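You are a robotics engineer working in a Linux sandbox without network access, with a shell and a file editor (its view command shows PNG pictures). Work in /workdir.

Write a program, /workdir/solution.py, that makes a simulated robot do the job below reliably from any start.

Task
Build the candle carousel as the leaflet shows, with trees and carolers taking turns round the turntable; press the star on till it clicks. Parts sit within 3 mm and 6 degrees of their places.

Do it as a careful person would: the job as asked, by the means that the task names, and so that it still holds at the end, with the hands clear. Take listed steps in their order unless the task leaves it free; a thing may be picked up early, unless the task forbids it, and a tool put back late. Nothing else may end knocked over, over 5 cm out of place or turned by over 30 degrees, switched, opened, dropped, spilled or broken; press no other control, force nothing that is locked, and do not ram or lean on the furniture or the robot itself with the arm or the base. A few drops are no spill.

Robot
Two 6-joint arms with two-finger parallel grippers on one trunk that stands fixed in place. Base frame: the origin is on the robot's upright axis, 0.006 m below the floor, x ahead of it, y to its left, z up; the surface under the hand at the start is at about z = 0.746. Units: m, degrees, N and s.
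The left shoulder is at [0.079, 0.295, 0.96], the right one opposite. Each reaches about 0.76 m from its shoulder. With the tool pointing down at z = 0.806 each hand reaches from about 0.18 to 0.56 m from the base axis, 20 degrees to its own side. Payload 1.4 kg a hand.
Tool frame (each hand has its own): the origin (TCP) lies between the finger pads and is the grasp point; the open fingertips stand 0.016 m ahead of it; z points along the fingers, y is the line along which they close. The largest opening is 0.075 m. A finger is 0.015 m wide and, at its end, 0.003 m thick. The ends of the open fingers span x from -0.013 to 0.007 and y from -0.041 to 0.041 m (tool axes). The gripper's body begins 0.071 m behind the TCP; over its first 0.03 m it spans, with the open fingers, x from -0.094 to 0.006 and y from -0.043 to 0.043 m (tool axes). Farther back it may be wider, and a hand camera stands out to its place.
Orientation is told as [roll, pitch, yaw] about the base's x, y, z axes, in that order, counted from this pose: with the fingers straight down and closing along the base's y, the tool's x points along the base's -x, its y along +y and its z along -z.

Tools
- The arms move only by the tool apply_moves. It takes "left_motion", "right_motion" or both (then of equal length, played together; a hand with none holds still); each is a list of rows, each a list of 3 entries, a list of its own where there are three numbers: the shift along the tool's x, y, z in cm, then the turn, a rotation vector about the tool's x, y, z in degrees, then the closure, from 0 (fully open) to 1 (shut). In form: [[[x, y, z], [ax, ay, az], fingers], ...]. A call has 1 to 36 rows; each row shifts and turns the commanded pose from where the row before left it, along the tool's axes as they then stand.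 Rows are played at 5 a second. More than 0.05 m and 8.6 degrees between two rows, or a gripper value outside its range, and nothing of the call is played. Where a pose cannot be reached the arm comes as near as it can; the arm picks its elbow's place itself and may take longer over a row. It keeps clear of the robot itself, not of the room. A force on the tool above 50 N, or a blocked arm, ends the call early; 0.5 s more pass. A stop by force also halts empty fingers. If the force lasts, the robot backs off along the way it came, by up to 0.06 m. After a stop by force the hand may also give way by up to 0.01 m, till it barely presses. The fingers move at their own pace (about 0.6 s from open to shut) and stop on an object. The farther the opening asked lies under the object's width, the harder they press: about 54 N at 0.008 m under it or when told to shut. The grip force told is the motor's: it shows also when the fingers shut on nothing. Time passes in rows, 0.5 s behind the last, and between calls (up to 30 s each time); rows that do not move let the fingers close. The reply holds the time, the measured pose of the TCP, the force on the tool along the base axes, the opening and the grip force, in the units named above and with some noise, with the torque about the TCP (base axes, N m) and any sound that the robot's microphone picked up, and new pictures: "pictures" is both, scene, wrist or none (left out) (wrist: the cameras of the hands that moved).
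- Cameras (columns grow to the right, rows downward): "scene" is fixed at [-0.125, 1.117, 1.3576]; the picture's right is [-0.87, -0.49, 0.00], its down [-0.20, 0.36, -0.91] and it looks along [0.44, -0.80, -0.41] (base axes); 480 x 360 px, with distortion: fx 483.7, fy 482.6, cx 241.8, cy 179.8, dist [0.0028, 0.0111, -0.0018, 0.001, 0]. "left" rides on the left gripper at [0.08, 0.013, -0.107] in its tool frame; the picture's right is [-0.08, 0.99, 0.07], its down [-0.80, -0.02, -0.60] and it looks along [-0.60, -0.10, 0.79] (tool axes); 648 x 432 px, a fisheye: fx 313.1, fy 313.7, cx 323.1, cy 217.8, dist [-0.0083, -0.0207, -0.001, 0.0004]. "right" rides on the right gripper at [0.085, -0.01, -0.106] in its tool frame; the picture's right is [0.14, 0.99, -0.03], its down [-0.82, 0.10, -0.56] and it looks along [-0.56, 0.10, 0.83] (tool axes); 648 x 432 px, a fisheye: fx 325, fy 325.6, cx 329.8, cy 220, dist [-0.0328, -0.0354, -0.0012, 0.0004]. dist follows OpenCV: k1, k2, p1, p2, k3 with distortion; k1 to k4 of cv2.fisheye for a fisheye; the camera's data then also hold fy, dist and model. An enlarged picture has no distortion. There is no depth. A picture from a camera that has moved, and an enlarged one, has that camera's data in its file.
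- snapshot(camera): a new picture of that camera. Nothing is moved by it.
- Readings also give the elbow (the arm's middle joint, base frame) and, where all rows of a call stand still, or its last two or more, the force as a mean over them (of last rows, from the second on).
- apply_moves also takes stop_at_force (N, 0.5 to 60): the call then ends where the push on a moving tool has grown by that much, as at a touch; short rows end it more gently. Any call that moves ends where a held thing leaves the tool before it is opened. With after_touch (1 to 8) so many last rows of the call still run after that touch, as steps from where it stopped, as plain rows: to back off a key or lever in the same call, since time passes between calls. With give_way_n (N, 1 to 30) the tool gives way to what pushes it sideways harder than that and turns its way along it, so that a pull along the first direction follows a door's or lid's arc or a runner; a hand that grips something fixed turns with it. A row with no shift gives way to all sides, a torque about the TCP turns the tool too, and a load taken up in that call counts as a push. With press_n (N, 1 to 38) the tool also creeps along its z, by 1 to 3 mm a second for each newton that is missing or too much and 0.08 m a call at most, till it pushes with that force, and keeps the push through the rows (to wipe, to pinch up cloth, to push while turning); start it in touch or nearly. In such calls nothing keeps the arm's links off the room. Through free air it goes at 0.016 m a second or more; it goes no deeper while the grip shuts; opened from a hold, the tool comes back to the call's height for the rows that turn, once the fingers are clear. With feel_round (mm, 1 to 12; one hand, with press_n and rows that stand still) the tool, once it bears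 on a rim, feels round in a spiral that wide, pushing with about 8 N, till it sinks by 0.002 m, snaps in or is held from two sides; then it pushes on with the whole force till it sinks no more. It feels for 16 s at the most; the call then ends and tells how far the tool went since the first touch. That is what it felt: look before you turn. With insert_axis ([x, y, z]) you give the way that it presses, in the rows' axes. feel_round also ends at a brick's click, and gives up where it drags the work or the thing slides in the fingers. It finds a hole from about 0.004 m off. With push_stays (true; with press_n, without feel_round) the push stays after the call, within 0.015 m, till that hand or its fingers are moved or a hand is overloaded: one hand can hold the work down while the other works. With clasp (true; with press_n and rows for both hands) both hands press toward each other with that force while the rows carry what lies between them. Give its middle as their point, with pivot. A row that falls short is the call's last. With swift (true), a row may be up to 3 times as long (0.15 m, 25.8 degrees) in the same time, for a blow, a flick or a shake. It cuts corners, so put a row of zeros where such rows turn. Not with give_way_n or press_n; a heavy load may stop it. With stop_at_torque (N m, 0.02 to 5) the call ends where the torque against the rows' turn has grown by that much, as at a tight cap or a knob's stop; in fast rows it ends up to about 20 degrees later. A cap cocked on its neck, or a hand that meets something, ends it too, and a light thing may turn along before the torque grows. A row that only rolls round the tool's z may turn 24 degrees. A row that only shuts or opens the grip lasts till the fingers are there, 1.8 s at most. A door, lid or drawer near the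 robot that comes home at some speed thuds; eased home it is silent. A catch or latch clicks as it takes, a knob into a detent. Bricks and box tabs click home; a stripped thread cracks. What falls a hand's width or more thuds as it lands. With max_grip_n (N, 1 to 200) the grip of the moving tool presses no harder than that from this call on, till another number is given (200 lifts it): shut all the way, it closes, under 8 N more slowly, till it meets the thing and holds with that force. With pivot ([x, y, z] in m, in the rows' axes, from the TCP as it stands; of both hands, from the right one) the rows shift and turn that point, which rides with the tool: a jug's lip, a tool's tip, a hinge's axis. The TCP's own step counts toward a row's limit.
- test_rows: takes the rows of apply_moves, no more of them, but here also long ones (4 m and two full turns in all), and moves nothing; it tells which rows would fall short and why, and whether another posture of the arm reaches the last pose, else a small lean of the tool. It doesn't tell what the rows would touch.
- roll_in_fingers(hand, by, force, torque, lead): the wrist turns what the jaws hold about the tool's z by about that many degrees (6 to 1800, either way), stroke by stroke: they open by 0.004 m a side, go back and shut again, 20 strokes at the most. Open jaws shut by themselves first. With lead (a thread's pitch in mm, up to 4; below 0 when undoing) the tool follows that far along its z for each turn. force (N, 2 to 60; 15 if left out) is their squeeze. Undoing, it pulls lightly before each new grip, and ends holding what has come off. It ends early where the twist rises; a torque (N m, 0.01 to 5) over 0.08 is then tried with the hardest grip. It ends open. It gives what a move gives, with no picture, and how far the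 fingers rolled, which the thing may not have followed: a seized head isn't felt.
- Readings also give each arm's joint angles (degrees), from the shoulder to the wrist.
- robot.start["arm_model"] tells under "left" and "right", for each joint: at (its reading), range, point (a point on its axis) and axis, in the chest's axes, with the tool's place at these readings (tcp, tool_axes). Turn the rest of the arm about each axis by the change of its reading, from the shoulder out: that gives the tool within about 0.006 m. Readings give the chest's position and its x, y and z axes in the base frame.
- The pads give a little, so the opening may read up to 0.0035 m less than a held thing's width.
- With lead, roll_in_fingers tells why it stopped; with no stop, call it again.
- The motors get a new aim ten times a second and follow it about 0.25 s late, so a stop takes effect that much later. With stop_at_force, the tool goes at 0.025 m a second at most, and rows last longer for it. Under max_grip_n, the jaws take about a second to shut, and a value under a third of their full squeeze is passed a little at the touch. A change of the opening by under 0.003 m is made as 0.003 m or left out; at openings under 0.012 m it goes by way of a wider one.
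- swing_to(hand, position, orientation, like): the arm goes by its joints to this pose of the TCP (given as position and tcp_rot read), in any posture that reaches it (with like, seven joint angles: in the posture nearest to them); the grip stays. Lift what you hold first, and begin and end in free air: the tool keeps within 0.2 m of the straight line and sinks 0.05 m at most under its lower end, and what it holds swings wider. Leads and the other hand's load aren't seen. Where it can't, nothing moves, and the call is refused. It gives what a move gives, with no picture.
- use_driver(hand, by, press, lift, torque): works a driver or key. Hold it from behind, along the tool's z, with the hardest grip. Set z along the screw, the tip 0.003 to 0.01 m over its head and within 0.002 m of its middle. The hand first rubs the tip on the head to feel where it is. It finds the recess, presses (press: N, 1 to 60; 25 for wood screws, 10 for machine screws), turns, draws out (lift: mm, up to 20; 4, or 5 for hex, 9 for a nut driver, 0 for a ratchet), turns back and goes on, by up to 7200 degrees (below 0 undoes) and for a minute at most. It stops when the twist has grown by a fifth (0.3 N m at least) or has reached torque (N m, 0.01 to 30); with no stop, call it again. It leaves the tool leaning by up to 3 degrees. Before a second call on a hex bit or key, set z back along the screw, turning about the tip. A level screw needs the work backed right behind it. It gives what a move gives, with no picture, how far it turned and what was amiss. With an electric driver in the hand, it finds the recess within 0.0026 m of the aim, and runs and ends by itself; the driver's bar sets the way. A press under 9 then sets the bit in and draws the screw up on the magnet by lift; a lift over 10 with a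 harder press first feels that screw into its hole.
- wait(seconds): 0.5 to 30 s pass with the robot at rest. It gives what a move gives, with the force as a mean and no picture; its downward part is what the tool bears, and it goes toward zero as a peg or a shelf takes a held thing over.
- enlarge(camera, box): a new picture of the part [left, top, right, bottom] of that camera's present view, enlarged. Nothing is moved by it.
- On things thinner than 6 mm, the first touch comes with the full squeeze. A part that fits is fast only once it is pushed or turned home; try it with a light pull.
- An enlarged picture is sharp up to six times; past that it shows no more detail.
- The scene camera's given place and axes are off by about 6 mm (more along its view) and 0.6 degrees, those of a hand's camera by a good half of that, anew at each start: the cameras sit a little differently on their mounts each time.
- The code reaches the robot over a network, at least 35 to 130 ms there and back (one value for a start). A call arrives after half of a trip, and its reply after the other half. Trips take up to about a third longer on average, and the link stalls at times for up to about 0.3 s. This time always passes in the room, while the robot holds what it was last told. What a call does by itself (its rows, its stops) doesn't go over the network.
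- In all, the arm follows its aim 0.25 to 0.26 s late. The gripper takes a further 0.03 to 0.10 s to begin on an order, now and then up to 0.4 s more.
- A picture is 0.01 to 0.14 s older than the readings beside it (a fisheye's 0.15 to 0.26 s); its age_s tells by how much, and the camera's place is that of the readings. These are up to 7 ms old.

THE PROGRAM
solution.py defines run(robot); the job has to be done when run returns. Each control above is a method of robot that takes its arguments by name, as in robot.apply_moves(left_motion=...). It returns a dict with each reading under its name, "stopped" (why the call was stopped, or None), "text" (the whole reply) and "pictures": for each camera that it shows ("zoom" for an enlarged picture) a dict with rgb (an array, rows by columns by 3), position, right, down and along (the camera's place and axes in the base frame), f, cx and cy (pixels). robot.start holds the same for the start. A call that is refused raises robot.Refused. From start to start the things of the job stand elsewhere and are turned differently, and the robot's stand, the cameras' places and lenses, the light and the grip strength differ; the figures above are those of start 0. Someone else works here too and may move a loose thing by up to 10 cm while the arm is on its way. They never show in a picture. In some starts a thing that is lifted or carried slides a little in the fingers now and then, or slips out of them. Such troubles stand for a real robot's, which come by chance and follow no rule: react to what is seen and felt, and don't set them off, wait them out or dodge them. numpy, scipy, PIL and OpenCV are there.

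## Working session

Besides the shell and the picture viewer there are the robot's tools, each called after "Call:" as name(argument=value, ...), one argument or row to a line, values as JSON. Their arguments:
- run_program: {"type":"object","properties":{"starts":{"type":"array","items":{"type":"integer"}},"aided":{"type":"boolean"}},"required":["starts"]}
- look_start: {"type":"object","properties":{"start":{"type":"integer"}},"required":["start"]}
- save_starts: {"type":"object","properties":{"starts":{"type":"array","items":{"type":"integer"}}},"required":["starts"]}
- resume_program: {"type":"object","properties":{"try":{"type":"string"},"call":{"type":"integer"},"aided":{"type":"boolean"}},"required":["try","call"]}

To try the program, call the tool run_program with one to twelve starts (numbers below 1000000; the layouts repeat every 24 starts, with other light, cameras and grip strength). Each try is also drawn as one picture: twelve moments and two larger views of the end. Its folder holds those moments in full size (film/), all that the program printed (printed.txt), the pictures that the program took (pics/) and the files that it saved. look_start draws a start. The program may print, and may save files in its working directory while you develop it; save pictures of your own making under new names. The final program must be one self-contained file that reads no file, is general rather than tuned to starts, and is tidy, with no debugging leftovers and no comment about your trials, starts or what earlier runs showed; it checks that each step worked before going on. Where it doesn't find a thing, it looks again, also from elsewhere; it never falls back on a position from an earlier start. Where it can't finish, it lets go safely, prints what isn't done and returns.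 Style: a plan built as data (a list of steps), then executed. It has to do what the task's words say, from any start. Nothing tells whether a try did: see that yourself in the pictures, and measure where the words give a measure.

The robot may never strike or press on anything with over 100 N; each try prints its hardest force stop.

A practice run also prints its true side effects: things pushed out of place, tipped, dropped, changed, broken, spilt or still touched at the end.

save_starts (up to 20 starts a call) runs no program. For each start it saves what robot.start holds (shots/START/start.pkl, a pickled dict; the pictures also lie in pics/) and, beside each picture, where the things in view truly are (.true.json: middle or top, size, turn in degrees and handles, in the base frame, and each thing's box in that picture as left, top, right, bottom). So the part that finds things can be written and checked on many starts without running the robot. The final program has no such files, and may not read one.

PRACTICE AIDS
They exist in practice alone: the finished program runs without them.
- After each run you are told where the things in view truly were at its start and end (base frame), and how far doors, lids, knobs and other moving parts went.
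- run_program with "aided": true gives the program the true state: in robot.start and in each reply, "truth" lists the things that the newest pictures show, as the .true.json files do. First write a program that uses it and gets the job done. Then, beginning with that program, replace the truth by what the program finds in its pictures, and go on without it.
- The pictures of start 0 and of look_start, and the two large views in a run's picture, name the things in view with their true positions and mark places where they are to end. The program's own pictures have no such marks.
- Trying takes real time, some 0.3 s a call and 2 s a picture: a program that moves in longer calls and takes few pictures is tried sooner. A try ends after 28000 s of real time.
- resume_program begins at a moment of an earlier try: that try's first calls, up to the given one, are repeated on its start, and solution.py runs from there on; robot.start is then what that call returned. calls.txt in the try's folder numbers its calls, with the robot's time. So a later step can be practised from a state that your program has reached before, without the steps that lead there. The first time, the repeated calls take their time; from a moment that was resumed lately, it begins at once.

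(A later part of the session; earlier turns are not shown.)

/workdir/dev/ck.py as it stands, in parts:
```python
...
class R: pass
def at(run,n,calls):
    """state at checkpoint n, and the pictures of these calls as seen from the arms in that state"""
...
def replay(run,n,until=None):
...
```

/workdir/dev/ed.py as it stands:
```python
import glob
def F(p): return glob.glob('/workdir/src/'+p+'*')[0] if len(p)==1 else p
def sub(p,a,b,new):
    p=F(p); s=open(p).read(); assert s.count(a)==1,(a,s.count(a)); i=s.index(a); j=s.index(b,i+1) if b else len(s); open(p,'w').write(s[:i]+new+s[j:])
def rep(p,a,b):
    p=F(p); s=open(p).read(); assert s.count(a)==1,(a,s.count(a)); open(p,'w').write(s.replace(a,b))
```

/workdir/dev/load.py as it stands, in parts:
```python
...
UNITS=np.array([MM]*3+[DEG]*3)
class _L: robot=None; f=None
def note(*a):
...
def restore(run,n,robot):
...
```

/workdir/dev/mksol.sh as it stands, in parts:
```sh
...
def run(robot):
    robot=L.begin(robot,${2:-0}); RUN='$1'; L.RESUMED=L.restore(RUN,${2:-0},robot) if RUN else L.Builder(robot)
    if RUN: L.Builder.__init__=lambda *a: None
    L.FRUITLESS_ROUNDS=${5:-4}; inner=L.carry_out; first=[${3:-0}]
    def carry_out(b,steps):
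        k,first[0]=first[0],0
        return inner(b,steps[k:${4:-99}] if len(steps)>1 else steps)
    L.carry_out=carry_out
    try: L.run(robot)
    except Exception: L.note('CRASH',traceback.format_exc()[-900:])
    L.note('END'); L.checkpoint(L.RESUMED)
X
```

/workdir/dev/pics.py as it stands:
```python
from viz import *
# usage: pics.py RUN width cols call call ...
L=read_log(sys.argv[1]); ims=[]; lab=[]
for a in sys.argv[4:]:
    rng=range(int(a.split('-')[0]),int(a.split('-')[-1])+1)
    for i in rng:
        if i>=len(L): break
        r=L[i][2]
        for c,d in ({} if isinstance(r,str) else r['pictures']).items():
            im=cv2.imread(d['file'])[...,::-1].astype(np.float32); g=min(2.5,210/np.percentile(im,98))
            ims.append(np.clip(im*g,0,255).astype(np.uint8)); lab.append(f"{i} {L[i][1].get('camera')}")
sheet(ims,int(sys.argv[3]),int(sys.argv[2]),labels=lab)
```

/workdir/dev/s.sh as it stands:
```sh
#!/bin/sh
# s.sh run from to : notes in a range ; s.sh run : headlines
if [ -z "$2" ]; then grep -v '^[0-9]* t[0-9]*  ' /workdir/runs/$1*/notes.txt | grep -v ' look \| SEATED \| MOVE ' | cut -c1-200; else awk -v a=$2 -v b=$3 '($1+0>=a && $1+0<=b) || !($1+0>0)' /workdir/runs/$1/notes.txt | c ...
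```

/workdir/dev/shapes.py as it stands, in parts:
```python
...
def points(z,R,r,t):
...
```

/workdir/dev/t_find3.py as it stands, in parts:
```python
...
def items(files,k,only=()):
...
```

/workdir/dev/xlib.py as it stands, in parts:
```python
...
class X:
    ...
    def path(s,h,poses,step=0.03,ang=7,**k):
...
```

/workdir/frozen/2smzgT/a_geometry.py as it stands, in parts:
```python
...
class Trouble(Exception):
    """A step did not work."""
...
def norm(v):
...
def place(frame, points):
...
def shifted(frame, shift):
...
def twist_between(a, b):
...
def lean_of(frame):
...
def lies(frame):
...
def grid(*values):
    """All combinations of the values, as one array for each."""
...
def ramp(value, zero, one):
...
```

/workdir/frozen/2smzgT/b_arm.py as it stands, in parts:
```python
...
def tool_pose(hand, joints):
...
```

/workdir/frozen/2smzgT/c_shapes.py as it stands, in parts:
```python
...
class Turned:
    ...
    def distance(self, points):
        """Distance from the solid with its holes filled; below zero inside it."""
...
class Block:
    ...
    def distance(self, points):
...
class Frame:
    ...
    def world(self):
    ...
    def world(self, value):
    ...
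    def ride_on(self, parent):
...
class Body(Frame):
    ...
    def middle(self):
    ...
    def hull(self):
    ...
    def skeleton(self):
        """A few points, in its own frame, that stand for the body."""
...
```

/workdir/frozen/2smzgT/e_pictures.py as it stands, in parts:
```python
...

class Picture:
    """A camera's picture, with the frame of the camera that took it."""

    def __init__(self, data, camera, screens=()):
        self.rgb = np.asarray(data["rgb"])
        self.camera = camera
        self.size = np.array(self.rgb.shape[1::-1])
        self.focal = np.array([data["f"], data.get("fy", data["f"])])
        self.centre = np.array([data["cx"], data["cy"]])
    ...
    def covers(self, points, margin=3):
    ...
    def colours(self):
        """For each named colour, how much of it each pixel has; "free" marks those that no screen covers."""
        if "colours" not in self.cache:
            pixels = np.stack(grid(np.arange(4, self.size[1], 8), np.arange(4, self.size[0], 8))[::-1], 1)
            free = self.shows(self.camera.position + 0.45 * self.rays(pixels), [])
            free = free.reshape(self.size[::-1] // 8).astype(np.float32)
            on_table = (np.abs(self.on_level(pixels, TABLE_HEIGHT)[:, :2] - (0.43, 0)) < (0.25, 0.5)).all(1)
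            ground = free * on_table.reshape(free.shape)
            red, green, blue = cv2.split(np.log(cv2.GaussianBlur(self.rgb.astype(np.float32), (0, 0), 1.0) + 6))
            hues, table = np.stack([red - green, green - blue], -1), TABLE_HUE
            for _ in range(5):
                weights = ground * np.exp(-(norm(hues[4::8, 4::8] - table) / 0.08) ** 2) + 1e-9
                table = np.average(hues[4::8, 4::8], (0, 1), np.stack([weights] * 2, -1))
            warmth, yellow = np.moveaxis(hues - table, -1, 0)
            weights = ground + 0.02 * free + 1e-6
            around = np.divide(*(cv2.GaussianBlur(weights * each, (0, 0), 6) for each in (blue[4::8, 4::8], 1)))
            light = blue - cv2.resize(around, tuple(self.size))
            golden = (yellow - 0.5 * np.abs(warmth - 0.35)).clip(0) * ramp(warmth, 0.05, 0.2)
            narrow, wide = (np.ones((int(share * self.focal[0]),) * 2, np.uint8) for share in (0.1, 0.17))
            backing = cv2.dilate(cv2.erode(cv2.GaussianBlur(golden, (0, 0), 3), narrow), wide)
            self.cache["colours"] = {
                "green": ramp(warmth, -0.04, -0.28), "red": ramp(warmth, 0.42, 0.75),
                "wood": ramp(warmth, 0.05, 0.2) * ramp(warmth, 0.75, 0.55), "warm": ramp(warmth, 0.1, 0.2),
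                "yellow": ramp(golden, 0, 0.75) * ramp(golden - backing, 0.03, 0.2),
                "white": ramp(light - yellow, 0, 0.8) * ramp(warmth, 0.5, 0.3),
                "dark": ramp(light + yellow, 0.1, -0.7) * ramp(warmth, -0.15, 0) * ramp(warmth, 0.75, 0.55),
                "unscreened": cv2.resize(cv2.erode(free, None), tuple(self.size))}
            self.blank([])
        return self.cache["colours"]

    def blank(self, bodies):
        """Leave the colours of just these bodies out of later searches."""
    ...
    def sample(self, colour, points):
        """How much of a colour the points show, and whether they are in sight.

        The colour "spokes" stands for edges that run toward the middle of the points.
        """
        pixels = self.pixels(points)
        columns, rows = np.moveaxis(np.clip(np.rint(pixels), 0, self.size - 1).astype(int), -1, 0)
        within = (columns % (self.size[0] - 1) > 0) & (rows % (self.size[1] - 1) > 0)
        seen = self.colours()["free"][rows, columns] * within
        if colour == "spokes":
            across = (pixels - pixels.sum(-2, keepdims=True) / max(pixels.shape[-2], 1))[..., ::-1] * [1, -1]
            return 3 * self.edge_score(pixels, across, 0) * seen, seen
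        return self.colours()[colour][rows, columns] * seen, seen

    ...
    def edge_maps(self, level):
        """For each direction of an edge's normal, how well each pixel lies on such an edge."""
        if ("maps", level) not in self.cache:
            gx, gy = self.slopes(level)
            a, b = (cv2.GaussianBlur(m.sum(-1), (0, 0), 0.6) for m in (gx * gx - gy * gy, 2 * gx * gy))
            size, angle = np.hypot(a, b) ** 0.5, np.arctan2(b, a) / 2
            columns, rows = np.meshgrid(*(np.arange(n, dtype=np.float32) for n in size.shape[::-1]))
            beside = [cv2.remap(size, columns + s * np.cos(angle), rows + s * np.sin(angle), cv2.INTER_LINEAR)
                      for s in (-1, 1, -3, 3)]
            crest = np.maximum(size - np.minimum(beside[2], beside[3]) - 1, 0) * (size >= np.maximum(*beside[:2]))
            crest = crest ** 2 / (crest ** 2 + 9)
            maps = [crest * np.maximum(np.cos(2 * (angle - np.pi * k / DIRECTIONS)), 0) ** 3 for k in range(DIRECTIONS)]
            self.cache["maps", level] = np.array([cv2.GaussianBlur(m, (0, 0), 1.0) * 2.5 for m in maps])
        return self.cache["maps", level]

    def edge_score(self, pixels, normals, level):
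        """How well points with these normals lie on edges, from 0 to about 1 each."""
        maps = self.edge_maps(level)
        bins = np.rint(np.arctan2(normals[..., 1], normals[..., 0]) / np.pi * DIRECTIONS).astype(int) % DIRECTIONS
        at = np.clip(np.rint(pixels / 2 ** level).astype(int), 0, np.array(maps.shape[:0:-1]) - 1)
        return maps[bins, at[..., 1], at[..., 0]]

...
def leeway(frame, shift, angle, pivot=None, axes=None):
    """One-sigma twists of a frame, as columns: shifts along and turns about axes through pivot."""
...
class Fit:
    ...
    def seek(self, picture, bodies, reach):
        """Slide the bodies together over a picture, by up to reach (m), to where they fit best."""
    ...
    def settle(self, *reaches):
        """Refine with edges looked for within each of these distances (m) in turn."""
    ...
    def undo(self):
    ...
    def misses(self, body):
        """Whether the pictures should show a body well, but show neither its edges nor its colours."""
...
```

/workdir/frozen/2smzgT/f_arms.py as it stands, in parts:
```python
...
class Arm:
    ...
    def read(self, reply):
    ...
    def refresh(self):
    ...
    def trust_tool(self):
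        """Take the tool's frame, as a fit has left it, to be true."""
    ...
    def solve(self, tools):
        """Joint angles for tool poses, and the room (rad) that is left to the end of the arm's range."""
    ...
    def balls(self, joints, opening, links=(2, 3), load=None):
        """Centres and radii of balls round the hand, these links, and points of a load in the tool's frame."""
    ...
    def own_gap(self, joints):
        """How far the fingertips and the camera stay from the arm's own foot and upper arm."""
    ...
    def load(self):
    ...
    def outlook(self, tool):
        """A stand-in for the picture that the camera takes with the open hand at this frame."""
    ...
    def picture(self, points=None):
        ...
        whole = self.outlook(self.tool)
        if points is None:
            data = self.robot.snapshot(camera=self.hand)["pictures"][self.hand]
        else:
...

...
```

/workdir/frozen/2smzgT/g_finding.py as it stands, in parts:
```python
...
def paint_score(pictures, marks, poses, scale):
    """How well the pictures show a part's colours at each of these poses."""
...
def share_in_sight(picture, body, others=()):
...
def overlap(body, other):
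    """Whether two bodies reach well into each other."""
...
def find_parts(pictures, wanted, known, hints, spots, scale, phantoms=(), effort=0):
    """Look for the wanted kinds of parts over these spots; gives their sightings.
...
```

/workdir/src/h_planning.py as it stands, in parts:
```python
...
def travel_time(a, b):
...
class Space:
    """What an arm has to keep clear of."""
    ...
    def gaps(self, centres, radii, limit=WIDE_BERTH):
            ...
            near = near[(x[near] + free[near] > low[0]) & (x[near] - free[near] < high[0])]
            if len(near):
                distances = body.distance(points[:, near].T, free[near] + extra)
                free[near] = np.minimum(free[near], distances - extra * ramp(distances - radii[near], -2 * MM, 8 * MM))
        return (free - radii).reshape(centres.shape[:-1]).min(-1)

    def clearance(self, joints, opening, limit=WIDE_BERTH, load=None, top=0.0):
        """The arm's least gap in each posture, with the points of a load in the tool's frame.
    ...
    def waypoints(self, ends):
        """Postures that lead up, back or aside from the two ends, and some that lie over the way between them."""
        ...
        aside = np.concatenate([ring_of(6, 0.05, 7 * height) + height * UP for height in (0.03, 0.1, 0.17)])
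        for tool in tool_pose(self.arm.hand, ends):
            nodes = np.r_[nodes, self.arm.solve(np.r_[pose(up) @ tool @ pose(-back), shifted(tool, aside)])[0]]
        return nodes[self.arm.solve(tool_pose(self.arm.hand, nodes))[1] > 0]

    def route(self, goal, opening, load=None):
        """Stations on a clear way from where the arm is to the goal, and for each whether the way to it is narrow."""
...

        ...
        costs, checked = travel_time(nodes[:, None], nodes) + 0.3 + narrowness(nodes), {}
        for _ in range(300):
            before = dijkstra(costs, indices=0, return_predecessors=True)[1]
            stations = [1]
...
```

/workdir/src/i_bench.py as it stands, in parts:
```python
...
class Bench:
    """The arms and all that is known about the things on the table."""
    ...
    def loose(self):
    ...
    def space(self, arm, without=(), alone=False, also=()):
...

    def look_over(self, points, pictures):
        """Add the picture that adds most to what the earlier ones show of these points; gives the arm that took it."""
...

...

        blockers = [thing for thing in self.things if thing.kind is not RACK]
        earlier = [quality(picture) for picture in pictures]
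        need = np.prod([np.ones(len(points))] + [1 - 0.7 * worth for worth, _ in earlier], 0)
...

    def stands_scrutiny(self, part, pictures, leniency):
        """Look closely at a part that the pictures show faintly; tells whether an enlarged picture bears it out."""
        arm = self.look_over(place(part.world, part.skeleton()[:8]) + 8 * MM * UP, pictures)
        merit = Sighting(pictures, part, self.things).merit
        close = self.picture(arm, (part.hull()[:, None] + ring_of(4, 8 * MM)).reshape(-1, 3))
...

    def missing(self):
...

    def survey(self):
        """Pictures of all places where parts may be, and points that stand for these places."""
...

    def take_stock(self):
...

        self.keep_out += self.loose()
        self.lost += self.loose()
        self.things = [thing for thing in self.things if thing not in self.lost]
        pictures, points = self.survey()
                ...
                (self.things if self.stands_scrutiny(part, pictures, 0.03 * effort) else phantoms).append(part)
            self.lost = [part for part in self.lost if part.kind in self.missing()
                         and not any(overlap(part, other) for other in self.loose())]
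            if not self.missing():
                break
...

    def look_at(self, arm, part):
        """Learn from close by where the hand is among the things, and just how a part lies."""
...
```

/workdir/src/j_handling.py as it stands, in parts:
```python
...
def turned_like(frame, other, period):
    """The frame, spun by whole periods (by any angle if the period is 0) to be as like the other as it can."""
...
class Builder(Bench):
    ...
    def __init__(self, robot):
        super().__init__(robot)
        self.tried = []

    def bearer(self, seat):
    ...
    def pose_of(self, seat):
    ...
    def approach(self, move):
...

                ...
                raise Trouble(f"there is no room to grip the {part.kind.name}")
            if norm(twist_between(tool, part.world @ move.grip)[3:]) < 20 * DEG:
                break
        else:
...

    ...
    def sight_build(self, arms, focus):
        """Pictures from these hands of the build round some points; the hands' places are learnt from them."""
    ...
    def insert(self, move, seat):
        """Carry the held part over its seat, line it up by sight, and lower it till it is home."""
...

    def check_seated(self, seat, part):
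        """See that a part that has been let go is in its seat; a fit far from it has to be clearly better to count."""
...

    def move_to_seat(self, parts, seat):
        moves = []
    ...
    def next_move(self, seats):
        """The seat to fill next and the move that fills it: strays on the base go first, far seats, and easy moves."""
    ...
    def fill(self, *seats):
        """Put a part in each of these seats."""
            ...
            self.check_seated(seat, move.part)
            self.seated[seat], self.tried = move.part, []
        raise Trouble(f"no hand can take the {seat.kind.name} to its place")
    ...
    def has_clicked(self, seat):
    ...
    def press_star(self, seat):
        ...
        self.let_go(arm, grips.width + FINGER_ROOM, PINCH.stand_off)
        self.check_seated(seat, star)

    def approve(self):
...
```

View /tmp/m.png

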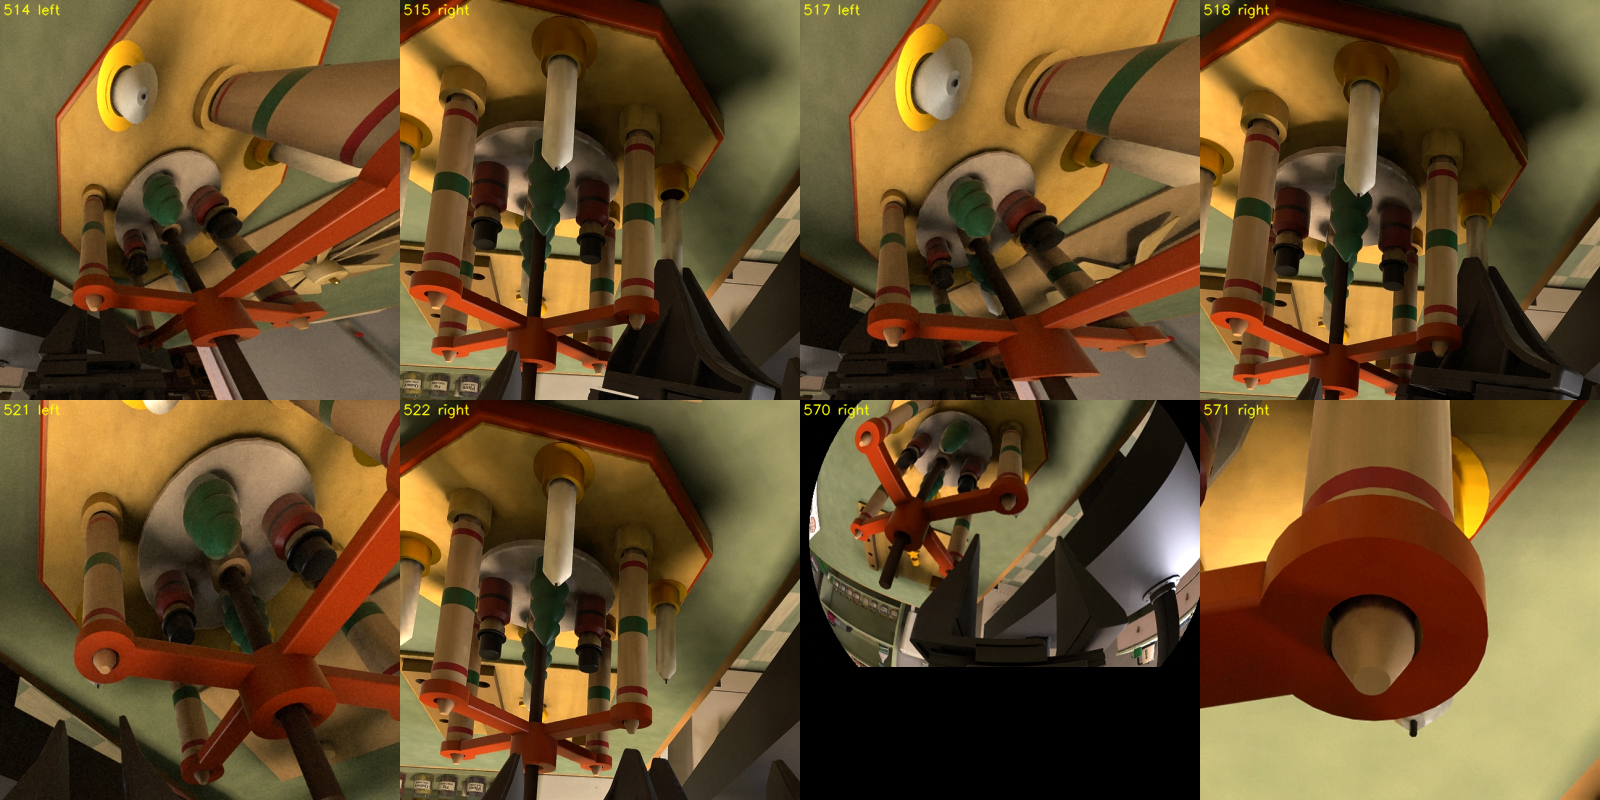

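```bash
cd /workdir/dev; sh s.sh 028_start67 180 200 150 | grep -v ' build\|INSPECT'; echo; sh s.sh 028_start70 660 672 150 | grep -v ' build\|INSPECT'; echo; sh s.sh 028_start70 183 200 150 | grep -v ' build\|INSPECT'; echo; sh s.sh 028_start64 508 516 150| grep -v ' build\|INSPECT'; sh s.sh 028_start64 544 550 150; sh s.sh 028_start70 43 53 150
```

```text
182 t268 SEATED tree [0.3 0.4 -0.1 0.5 -0.1 0.0] (0.66 0.63) at [0.0 33.2 36.5]
182 t268 MOVE caroler [32.1 0.0 18.0] left 2.68 tilt 40.00 (15 19)
184 t273   near ((sta 0.52 0.11))
185 t273 look caroler tool [4.2 -1.2 1.4 -0.4 0.9 -0.5] part [-0.9 1.1 1.4 0.4 0.4 -0.0] 0.94
186 t275  approach [0.7 0.8 0.1 0.0 -0.0 0.0] [0.7 0.8 0.1 0.0 -0.0 0.0] open 36.30
187 t276  approach [-0.2 0.3 -0.7 0.2 -0.2 0.1] [-0.2 0.3 -0.7 0.2 -0.2 0.1] open 36.30
188 t278  approach [0.1 0.8 0.6 0.3 -0.3 0.1] [0.1 0.8 0.6 0.3 -0.3 0.1] open 36.30
189 t279  closed 18.60 of 20.37 [0.2 0.1 -0.1 0.0 -0.1 0.0] [0.3 0.0 -0.3]
193 t290 TROUBLE put carolers and trees on the pegs in turns : the left arm has no clear way 
195 t295  bring [-0.6 -1.6 0.9 -0.2 0.0 0.1] [-0.6 -1.6 0.9 -0.2 0.0 0.1] [-0.9 -1.2 1.2]
196 t297  bring [-1.1 0.4 -7.1 0.4 0.4 -0.0] [-1.1 0.4 -7.1 0.4 0.4 -0.0] [-1.7 1.0 2.6]

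661 t1149   load (0.77) [0.0 -0.0 0.0 0.0 0.0 0.0]
661 t1149  lined up [0.4 -0.4 1.2 0.1 0.1 -0.1]
664 t1153   load (0.76) [-0.0 0.0 0.0 -0.0 -0.0 0.0]
664 t1153  home 0.00 [-0.8 -0.0 0.1 -0.3 0.3 0.1]
668 t1158 SEATED fan [0.3 0.0 -0.2 -0.2 0.3 -0.2] (0.78 0.72) at [1.3 0.6 176.5]
668 t1158 MOVE star [0.0 0.0 33.0] right 3.13 tilt 56.00 (30)
669 t1163 TROUBLE put the star on the fan : the right arm has no clear way 

183 t314 SEATED tree [0.6 0.0 -0.3 0.4 -0.1 -0.0] (0.58 0.51) at [1.4 32.6 36.2]
183 t314 STAGE caroler left 7.82 for inf hold (25)
185 t330   near ()
186 t330 look caroler tool [0.4 -0.3 -0.3 0.2 -0.0 -0.1] part [-1.2 -0.5 3.2 -0.4 -0.7 -0.6] 0.82
187 t333  approach [1.2 0.6 0.4 0.2 -0.4 0.2] [1.2 0.6 0.4 0.2 -0.4 0.2] open 59.80
188 t334  approach [0.9 -0.2 -0.2 0.1 -0.1 0.1] [0.9 -0.2 -0.2 0.1 -0.1 0.1] open 59.80
190 t337  approach [1.0 0.3 1.6 0.0 -0.2 -0.0] [-0.7 0.1 -0.4 -0.0 -0.0 -0.0] open 59.80
191 t338  closed 47.60 of 48.73 [-0.8 0.6 -1.1 0.4 0.1 0.2] [0.5 0.6 1.0]
194 t345  bring [0.5 0.2 -0.8 -0.1 0.2 0.0] [0.5 0.2 -0.8 -0.1 0.2 0.0] [0.6 0.2 1.0]
195 t347  bring [0.2 0.1 -6.2 -0.1 0.2 0.0] [0.2 0.1 -6.2 -0.1 0.2 0.0] [-0.2 0.7 6.6]
197 t350 MOVE caroler [32.1 0.0 18.0] left 2.87 tilt 48.00 (15 19)
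199 t354   near ((car 0.14 0.10))
199 t354 TROUBLE put carolers and trees on the pegs in turns : the caroler has been moved 

508 t718   load (0.74) [-0.0 -0.1 -0.0 0.1 -0.0 0.1]
508 t718  home 0.00 [-0.8 -0.1 0.3 -0.0 0.2 0.1]
512 t722 SEATED fan [0.2 -0.1 -0.4 0.3 -0.2 -0.3] (0.74 0.67) at [0.6 -1.8 176.5]
512 t722 MOVE star [0.0 0.0 33.0] left 4.01 tilt 32.00 (30)
514 t727   near ()
515 t727 look star tool [3.0 2.6 -0.7 -0.2 0.1 -0.2] part [4.2 3.2 0.4 -0.1 0.0 -4.2] 0.17
515 t727 TROUBLE put the star on the fan : the star is not where it was 
544 t774 stock 8 () ()
544 t774 BASE [403.0 -39.0 743.3] [0.0 0.0 0.0]
544 t774 MOVE star [0.0 0.0 33.0] left 3.46 tilt 88.00 (30)
546 t783   near ()
547 t783 look star tool [1.7 1.8 0.1 0.0 0.1 0.3] part [0.5 0.0 1.0 -1.3 3.4 0.2] 0.78
548 t786  approach [0.4 -0.6 0.7 -0.2 -0.0 -0.1] [0.4 -0.6 0.7 -0.2 -0.0 -0.1] open 38.90
549 t787  approach [0.1 -0.3 0.4 -0.1 -0.0 -0.1] [0.1 -0.3 0.4 -0.1 -0.0 -0.1] open 38.90
550 t789  approach [-0.5 -0.1 -3.1 -0.1 0.0 -0.0] [-0.4 0.0 -1.5 -0.1 0.0 -0.0] open 39.20
43 t86 stock 6 () ()
43 t86 BASE [425.2 -22.9 738.1] [-32.3 -9.0 0.0]
43 t86 MOVE base right 1.10 tilt 24.00
45 t105   near ()
46 t105 look base tool [0.7 -0.3 -0.7 -0.1 -0.2 0.1] part [-0.0 0.3 0.1 -0.0 -0.0 0.0] 0.82
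47 t108  approach [0.9 0.1 -0.1 -0.0 -0.2 -0.1] [0.9 0.1 -0.1 -0.0 -0.2 -0.1] open 47.90
48 t109  approach [1.2 0.9 0.4 0.0 -0.1 0.0] [1.2 0.9 0.4 0.0 -0.1 0.0] open 47.90
49 t111  approach [-0.1 -0.6 -0.7 0.0 -0.0 0.0] [-0.1 -0.6 -0.7 0.0 -0.0 0.0] open 47.90
50 t112  closed 12.90 of 25.05 [-0.1 -0.0 0.2 0.0 0.0 -0.0] [0.3 -0.1 -0.2]
52 t116 TROUBLE set out the base : the fingers missed the base 
```

```bash
cd /workdir/dev; cat > q.py <<'E'
import os,sys,glob
os.environ['SRC']=[l.split("'")[-2] for l in open('/workdir/runs/028_start67/solution.py')][0] if 0 else open('/workdir/runs/028_start67/solution.py').readline().split("'")[-2]
from ck import *
import load
load._L.f=open('/dev/null','w'); load.checkpoint=lambda B:None
rt=Space.route
def spy(s,goal,opening,ld=None):
    try: return rt(s,goal,opening,ld)
    except NoWay as e:
        ends=np.array([s.arm.joints,goal]); print(e,'ends',ends/DEG,'gaps',s.clearance(ends,opening,TRAVEL_GAP,ld)/MM,'own',s.arm.own_gap(ends)/MM,tool_pose(s.arm.hand,ends)[:,:3,3])
        for j in ends:
            c,rad=s.arm.balls(j,opening,load=ld)
            print('   ',[(b.kind and b.kind.name or type(b.solids[0]).__name__,round((b.distance(c,np.ones(len(rad)))-rad).min()/MM)) for b,*_ in s.bodies if (b.distance(c,np.ones(len(rad)))-rad).min()<.03])
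        raise
Space.route=spy
for run,n,k in (('028_start67',182,5),('028_start70',668,11)):
    B,r=replay(run,n)
    try: B.fill(*PLAN[k].seats)
    except Trouble as e: print('->',e)
E
python q.py
```

```text
the left arm has no clear way ends [[ 43.46  39.43  22.5  -39.33 -34.34  54.57]
 [-57.31  35.3   22.99 -63.82  39.87 -98.6 ]] gaps [ 9.74 10.89] own [154.82 235.5 ] [[0.33 0.39 0.81]
 [0.38 0.06 0.83]]
    [('rack', 10), ('spindle', 17)]
    [('turntable', 11), ('tree', 24), ('tree', 25)]
the left arm has no clear way ends [[ 43.46  39.43  22.5  -39.33 -34.34  54.57]
 [-57.31  35.3   22.99 -63.82  39.87 -98.6 ]] gaps [ 9.74 10.89] own [154.82 235.5 ] [[0.33 0.39 0.81]
 [0.38 0.06 0.83]]
    [('rack', 10), ('spindle', 17)]
    [('turntable', 11), ('tree', 24), ('tree', 25)]
-> the left arm has no clear way
the right arm has no clear way ends [[ 38.5    4.4    4.01 -30.81   9.36  21.71]
 [ 46.95  55.73 -27.8  -50.5   30.09  50.34]] gaps [27.   12.71] own [144.55 276.8 ] [[ 0.32 -0.08  1.01]
 [ 0.39  0.14  0.82]]
    []
    [('pillar', 13), ('cross', 13), ('fan', 26), ('Turned', 26)]
the right arm has no clear way ends [[ 38.5    4.4    4.01 -30.81   9.36  21.71]
 [ 46.95  55.73 -27.8  -50.5   30.09  50.34]] gaps [27.   12.71] own [144.55 276.8 ] [[ 0.32 -0.08  1.01]
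 [ 0.39  0.14  0.82]]
    []
    [('pillar', 13), ('cross', 13), ('fan', 26), ('Turned', 26)]
-> the right arm has no clear way
```

```bash
cd /workdir/dev; cat t_route.py | head -30; cat > q.py <<'E'
import os,sys,glob,copy
os.environ['SRC']=open('/workdir/runs/028_start67/solution.py').readline().split("'")[-2]
from ck import *
import load
load._L.f=open('/dev/null','w'); ckp=load.checkpoint; load.checkpoint=lambda B:None
tr=Bench.travel
os.makedirs('/workdir/runs/noway',exist_ok=True); os.chdir('/workdir/runs/noway')
def spy(s,arm,goal):
    try: return tr(s,arm,goal)
    except NoWay as e:
        s.case=(arm,goal); ckp(s); raise
Bench.travel=spy
for run,n,k in (('028_start67',182,5),('028_start70',668,11)):
    B,r=replay(run,n)
    try: B.fill(*PLAN[k].seats)
    except Trouble as e: print('->',e)
E
python q.py; ls ../runs/noway; cat > q.py <<'E'
from ck import *
for n in (193,669):
    B=restore('noway',n,R()); arm,goal=B.case; s=B.space(arm); opening=max(arm.opening,arm.asked_opening); ld=arm.load()
    ends=np.array([arm.joints,goal]); eg=s.clearance(ends,opening,TRAVEL_GAP,ld)
    def narrowness(path):
        away = travel_time(path[:, None], ends)
        wished = np.minimum((eg - 2 * MM + 0.04 * away).min(1), TRAVEL_GAP - MM)
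        least = np.clip((eg - 3.5 * MM + 0.004 * away).min(1), 4 * MM, 9 * MM)
        return ramp(s.clearance(path, opening, TRAVEL_GAP, ld), wished, np.minimum(least, wished - 1.5 * MM))
    N=s.waypoints(ends); ok=N[narrowness(N)<.6]; print(n,opening,len(N),len(ok))
    for e in ends:
        w=np.array([narrowness(np.linspace(e,b,int(40*travel_time(e,b))+4)).max() for b in ok]); print('  reach',(w<1).sum(),np.sort(w)[:5])
        up=arm.solve(shifted(tool_pose(arm.hand,e),np.outer(np.arange(0,.15,.015),UP))); print('   up',s.clearance(up[0],opening,.04,ld)/MM,up[1])
E
python q.py
```

```text
from viz import *
for n,k in ((148,(2,2)),(310,(3,0)),(635,(6,3))):
    B=restore('017_start2',n,None); arm=[a for a in B.arms if a.held][0]; seat=PLAN[k[0]].seats[k[1]]
    load=place(arm.held.local,arm.held.skeleton()); sp=B.space(arm)
    T=shifted(B.pose_of(seat),.035*UP)@spun(SPINS)@inverse(arm.held.local); J,room=arm.solve(T); g=sp.clearance(J,arm.opening,load=load)
    for q in np.flatnonzero((room>.05)&(g>.002))[::2]:
        t=time.time()
        try: r=sp.route(J[q],arm.opening,load)[1]
        except NoWay: r=None
        print(n,q,round(g[q]/MM,1),r,round(time.time()-t,1))
-> the left arm has no clear way
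-> the right arm has no clear way
ck_192.pkl
ck_193.pkl
ck_668.pkl
ck_669.pkl
193 0.0186 255 182
  reach 46 [0. 0. 0. 0. 0.]
   up [ 9.74 11.95 12.08 12.21 12.34 12.46 12.59 14.26 18.39 27.47] [0.63 0.58 0.53 0.48 0.43 0.38 0.33 0.28 0.22 0.17]
  reach 115 [0. 0. 0. 0. 0.]
   up [10.89 21.95 34.21 39.42 40.   40.   40.   40.   40.   40.  ] [0.31 0.31 0.31 0.31 0.31 0.31 0.31 0.31 0.31 0.31]
669 0.075 222 137
  reach 136 [0. 0. 0. 0. 0.]
   up [40. 40. 40. 40. 40. 40. 40. 40. 40. 40.] [ 0.49  0.43  0.37  0.3   0.24  0.17  0.1   0.02 -0.07 -0.17]
  reach 1 [0.11 1.   1.   1.   1.  ]
   up [12.71 10.18  0.28 -0.2  -2.04 -1.93  1.03 14.73 27.61 40.  ] [ 0.57  0.53  0.48  0.43  0.36  0.29  0.22  0.13  0.04 -0.05]
```

```bash
cd /workdir/dev && cat > /tmp/e.py <<'E'
import sys; sys.path.insert(0,'/workdir/dev')
from ed import *
rep('h','        for _ in range(300):\n','        for _ in range(2000):\n')
rep('h','''        for tool in tool_pose(self.arm.hand, ends):
''','''        nodes = np.r_[nodes, (ends + random.normal(0, 0.15, (30, 1, 6))).reshape(-1, 6)]
        for tool in tool_pose(self.arm.hand, ends):
''')
rep('i','''        self.keep_out += self.loose()
        self.lost += self.loose()
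        self.things''','''        self.lost = self.still_lost() + self.loose()
        self.keep_out += self.lost
        self.things''')
rep('i','''            self.lost = [part for part in self.lost if part.kind in self.missing()
                         and not any(overlap(part, other) for other in self.loose())]
''','''            self.lost = self.still_lost()
''')
rep('i','''    def survey(self):''','''    def still_lost(self):
        """The parts, as they were last known, that have not been found again."""
        return [part for part in self.lost
                if part.kind in self.missing() and not any(overlap(part, other) for other in self.loose())]

    def survey(self):''')
sub('j','    def check_seated(self','    def move_to_seat','''    def is_seen_seated(self, seat, part):
        """Whether the hands' cameras show a part in its seat; a fit far from it has to be clearly better to count."""
        pictures, trials = self.sight_build(self.arms, part.hull()).pictures, []
        angles = np.array([3, 3, 4 * bool(part.kind.period)]) * DEG
        for shift, sought in ((0.4 * MM, []), (3 * MM, pictures)):
            fit = Fit(pictures, [part], {part: leeway(part, shift, angles)}, self.things)
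            for picture in sought:
                fit.seek(picture, [part], 9 * MM)
            fit.settle(3 * MM, 2 * MM, 1.4 * MM, MM, 0.7 * MM)
            trials.append((fit.support(part) - 0.06 * bool(trials), part.world))
            fit.undo()
        support, seen = max(trials, key=lambda trial: trial[0])
        off = twist_between(turned_like(self.pose_of(seat), seen, seat.period), seen)
        note("SEATED", part.kind.name, off / UNITS, [t[0] for t in trials], "at", self.base.own(seen[:3, 3]) / MM)
        in_place = norm(off[:2]) < 3 * MM and off[2] < 3.5 * MM and norm(off[3:5]) < seat.lean
        if in_place and support > 0.65 * part.kind.contrast:
            part.world = seen
            return True
        return False

    def check_seated(self, seat, part):
        """See that a part that has been let go is in its seat; in doubt, look from elsewhere too."""
        part.ride_on(None)
        views = [arm.outlook(arm.tool) for arm in self.arms]
        while not self.is_seen_seated(seat, part):
            if len(views) > 3:
                raise Trouble(f"the {part.kind.name} does not sit in its place")
            note("SECOND LOOK")
            self.look_over(self.points_round(part), views)
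        part.ride_on(self.bearer(seat))

''')
E
python /tmp/e.py; cat > q.py <<'E'
from ck import *
for n in (192,193,668,669):
    B=restore('noway',n,R()); arm,goal=B.case; t=time.time()
    try: r=B.space(arm).route(goal,max(arm.opening,arm.asked_opening),arm.load())[1]
    except NoWay as e: r=e
    print(n,r,round(time.time()-t,1))
E
python q.py
```

```text
192 [False False False] 1.8
193 [False False False] 1.8
668 [False False False] 0.2
669 [False False False] 0.2
```

```bash
cd /workdir/dev && cat > /tmp/e.py <<'E'
import sys; sys.path.insert(0,'/workdir/dev')
from ed import *
rep('j','''        part.ride_on(None)
        views =''','''        part.ride_on(None)
        self.seated.pop(seat, None)
        views =''')
rep('j','''            self.look_over(self.points_round(part), views)
        part.ride_on(self.bearer(seat))
''','''            self.look_closer(part, views)
        part.ride_on(self.bearer(seat))
        self.seated[seat] = part
''')
rep('j','self.seated[seat], self.tried = move.part, []','self.tried = []')
rep('j','''        self.check_seated(seat, star)
''','''        if not self.has_clicked(seat):
            self.check_seated(seat, star)
''')
rep('i','def look_over(self, points, pictures):','def look_over(self, points, pictures, part=None):')
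rep('i','if thing.kind is not RACK]\n        earlier','if thing.kind is not RACK and thing is not part]\n        earlier')
rep('i','''    def stands_scrutiny(''','''    def look_closer(self, part, pictures):
        return self.look_over(place(part.world, part.skeleton()[:8]) + 8 * MM * UP, pictures, part)

    def stands_scrutiny(''')
rep('i','arm = self.look_over(place(part.world, part.skeleton()[:8]) + 8 * MM * UP, pictures)\n','arm = self.look_closer(part, pictures)\n')
sub('i','    def look_at(self',None,'''    def find_nearby(self, part, picture):
        """Find a loose part in a picture, near where it was taken to be."""
        steps, others = np.arange(-36, 37, 3) * MM, [thing for thing in self.things if thing is not part]
        spots = np.c_[tuple(grid(part.middle[0] + steps, part.middle[1] + steps, [part.hull()[:, 2].min()]))]
        sightings = find_parts([picture], [part.kind], others, [], spots, self.scale)
        note("NEARBY", part.kind.name, [(s.merit, twist_between(part.world, s.body.world) / UNITS) for s in sightings])
        if not sightings or sightings[0].merit < CLEARLY_SEEN:
            raise Trouble(f"the {part.kind.name} is not where it was")
        part.world = sightings[0].body.world

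    def fit_closely(self, arm, part):
        """Learn from an enlarged picture just how a part lies; tells whether it is there."""
        close = self.picture(arm, part.hull())
        upright = lean_of(part.world) < 8 * DEG and part.kind not in (TURNTABLE, CROSS, FAN)
        angles = np.array([0.7, 0.7, 5 * bool(part.kind.period)] if upright else [4, 4, 5]) * DEG
        was = part.world  # dev
        fit = Fit([close], [part], {part: leeway(part, (3 * MM, 3 * MM, 2 * MM), angles, part.middle)}, self.things)
        fit.seek(close, [part], 7 * MM).settle(3 * MM, 2 * MM, 1.5 * MM, MM, 0.7 * MM)
        note("look", part.kind.name, "part", twist_between(was, part.world) / UNITS, fit.support(part))
        if fit.support(part) > 0.3 + 0.4 * part.kind.contrast:
            return True
        fit.undo()
        return False

    def look_at(self, arm, part):
        """Learn from close by where the hand is among the things, and just how a part lies."""
        whole = self.picture(arm)
        near = [thing for thing in self.things if norm(thing.middle - part.middle) < 0.25
                and share_in_sight(whole, thing, self.things) > 0.2]
        if part not in near:
            raise Trouble(f"the {part.kind.name} is out of sight")
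        loose = {thing: leeway(thing, 1.5 * MM, 0) for thing in near if thing.parent is None and thing.kind is not RACK}
        fit = Fit([whole], near, {arm.tool: leeway(arm.tool, 4 * MM, 0.6 * DEG), **loose}, self.things)
        before = arm.tool.world  # dev
        fit.seek(whole, near, 14 * MM).settle(4 * MM, 3 * MM, 2 * MM, 1.5 * MM)
        note("  near", twist_between(before, arm.tool.world) / UNITS, [(t.kind.name[:3], fit.support(t), paint_score([whole], t.kind.marks, t.world[None], t.scale)[0]) for t in near if share_in_sight(whole, t, self.things) > 0.7 and (fit.support(t) < t.kind.contrast or paint_score([whole], t.kind.marks, t.world[None], t.scale)[0] < .15)])
        arm.trust_tool()
        for thing in [thing for thing in near if thing in self.loose() and fit.misses(thing)]:
            self.find_nearby(thing, whole)
        if not self.fit_closely(arm, part):
            if part in self.loose():
                self.find_nearby(part, whole)
            if not self.fit_closely(arm, part):
                raise Trouble(f"the {part.kind.name} is not where it was")
''')
rep('j','''            if norm(twist_between(tool, part.world @ move.grip)[3:]) < 20 * DEG:
''','''            change = twist_between(tool, part.world @ move.grip)
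            if norm(change[:2]) < 18 * MM and norm(change[3:]) < 20 * DEG:
''')
# memory
rep('c','''            if len(near):
                result[near] = np.minimum(result[near], solid.distance(points[near]) * self.scale)
''','''            for first in range(0, len(near), 10000):
                some = near[first:first + 10000]
                result[some] = np.minimum(result[some], solid.distance(points[some]) * self.scale)
''')
rep('e','''            self.cache["colours"] = {
''','''            shares = {
''')
rep('e','''            self.blank([])
''','''            self.cache["colours"] = {name: percent(share) for name, share in shares.items()}
            self.blank([])
''')
rep('e','''class Picture:''','''def percent(shares):
    return np.rint(100 * shares).astype(np.uint8)


class Picture:''')
rep('e','"""For each named colour, how much of it each pixel has; "free" marks those that no screen covers."""','"""For each named colour, how many percent of it each pixel has; "free" marks those that no screen covers."""')
rep('e','seen = self.colours()["free"][rows, columns] * within','seen = self.colours()["free"][rows, columns] / 100 * within')
rep('e','return self.colours()[colour][rows, columns] * seen, seen','return self.colours()[colour][rows, columns] / 100 * seen, seen')
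rep('e','np.array([cv2.GaussianBlur(m, (0, 0), 1.0) * 2.5 for m in maps])','np.array([percent(cv2.GaussianBlur(m, (0, 0), 1.0) * 2.5) for m in maps])')
rep('e','return maps[bins, at[..., 1], at[..., 0]]','return maps[bins, at[..., 1], at[..., 0]] / 100')
rep('e','how well each pixel lies on such an edge."""','how well (percent) each pixel lies on such an edge."""')
rep('/workdir/dev/mksol.sh',"L.note('END')","L.note('END',__import__('resource').getrusage(0).ru_maxrss//1024,'MB')")
E
python /tmp/e.py; cat > q.py <<'E'
from ck import *
import resource,load
load.checkpoint=lambda B:None
rss=lambda:resource.getrusage(0).ru_maxrss//1024
print(rss())
for run,n,k in (('028_start71',320,5),('028_start71',599,5),('028_start71',643,5),('028_start70',197,5),('028_start64',512,11),('026_start58',513,11)):
    B,r=replay(run,n); L=r.log
    seat,move=B.next_move([s for s in PLAN[k].seats if s not in B.seated]); print(run,n,rss())
    i=next(i for i in range(n+1,n+9) if L[i][0]=='snapshot')
    for j in range(n+1,i):
        for a in B.arms: a.read(L[j][2])
    move.arm.drift*=0; move.arm.refresh(); r.n=i-1
    try: B.look_at(move.arm,move.part)
    except (Trouble,End) as e: print('->',e)
print(rss())
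E
sed -i 's/^from ck import \*/from ck import *\nfrom harness import End/' q.py; python q.py
```

```text
97
028_start71 320 164
323 t0   near [1.3 2.0 0.8 -0.3 -0.4 -0.7] ((car 0.23 0.01))
323 t0 NEARBY caroler ((0.89 [-1.7 -4.0 0.9 -0.3 0.0 -0.0]))
DIVERGED at 324 apply_moves enlarge
-> 
028_start71 599 182
601 t0   near [3.4 1.0 4.9 -0.7 -0.4 -0.3] ((car 0.03 0.22))
602 t0 look caroler part [-1.8 6.7 1.0 -0.0 0.2 -0.0] 0.17
602 t0 NEARBY caroler ((0.76 [-1.3 -15.3 0.2 -1.4 0.1 -0.0]))
DIVERGED at 603 apply_moves enlarge
-> 
028_start71 643 185
645 t0   near [2.8 -1.4 4.2 -0.0 -0.3 -0.0] ((pil 0.80 0.14) (car 0.15 0.11))
645 t0 NEARBY caroler ((0.65 [-2.8 -10.6 0.2 -3.2 0.1 -0.0]))
-> the caroler is not where it was
028_start70 197 185
199 t0   near [4.3 0.9 2.3 0.1 0.1 -0.1] ((car 0.13 0.10))
199 t0 NEARBY caroler ((1.11 [12.5 4.5 -4.7 2.1 0.8 0.8]))
DIVERGED at 200 apply_moves enlarge
-> 
028_start64 512 185
514 t0   near [3.1 3.3 -0.5 -0.2 0.0 -0.2] ()
515 t0 look star part [4.3 3.2 0.3 -0.0 0.0 -4.3] 0.17
515 t0 NEARBY star ((1.12 [4.3 1.4 11.6 99.3 34.8 -58.1]))
DIVERGED at 516 apply_moves enlarge
-> 
026_start58 513 187
515 t0   near [2.1 0.8 -1.5 -0.1 -0.6 -0.1] ()
516 t0 look star part [4.9 5.1 5.7 1.4 -7.4 3.6] 0.37
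516 t0 NEARBY star ((1.43 [7.0 6.5 4.8 -4.5 -22.8 -0.1]))
DIVERGED at 517 apply_moves enlarge
-> 
197
```

```bash
cd /workdir/dev; python - <<'E'
from ed import *
rep('i','sightings[0].merit < CLEARLY_SEEN:','sightings[0].merit < 2 * BARELY_SEEN:')
E
grep 'scrutiny star' ../runs/028_start71/notes.txt | grep ' \[21' | cut -c1-110 | grep '^[0-9]* t[0-9]*  ' | head -5; head -4 ../runs/028_start68/notes.txt; python pics.py 028_start71 330 4 52-53 199-200 353-354 458-459; cp /tmp/m.png /tmp/m1.png;  python pics.py 028_start68 330 4 52-53; python -c "
import cv2,numpy as np
a,b=cv2.imread('/tmp/m1.png'),cv2.imread('/tmp/m.png'); cv2.imwrite('/tmp/m.png',np.r_[a,np.pad(b,((0,0),(0,a.shape[1]-b.shape[1]),(0,0)))])"
```

```text
82 t278  scrutiny star [213.5 345.3 744.6] 100.65 merit 0.74 0.63 spare 0.22
126 t433  scrutiny star [212.6 339.5 743.1] 99.11 merit 0.53 0.56 spare 0.08
475 t1509  scrutiny star [216.5 340.1 749.5] 97.38 merit 0.60 0.63 spare 0.18
508 t1573  scrutiny star [214.5 341.7 747.2] 99.93 merit 0.55 0.64 spare 0.17
633 t1801  scrutiny star [213.6 341.5 745.4] 99.85 merit 0.90 0.68 spare 0.31
41 t76 stock 6 ((fan 0.86) (candle 0.82) (spindle 0.77) (star 0.96)) ()
44 t97  scrutiny fan [425.7 -212.7 772.6] 0.62 merit 1.02 0.85 spare 0.32
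47 t99  scrutiny candle [363.7 424.0 779.5] 0.52 merit 0.44 0.92 spare 0.22
50 t103  scrutiny spindle [242.3 391.6 824.9] 1.34 merit 1.10 0.96 spare 0.41
```

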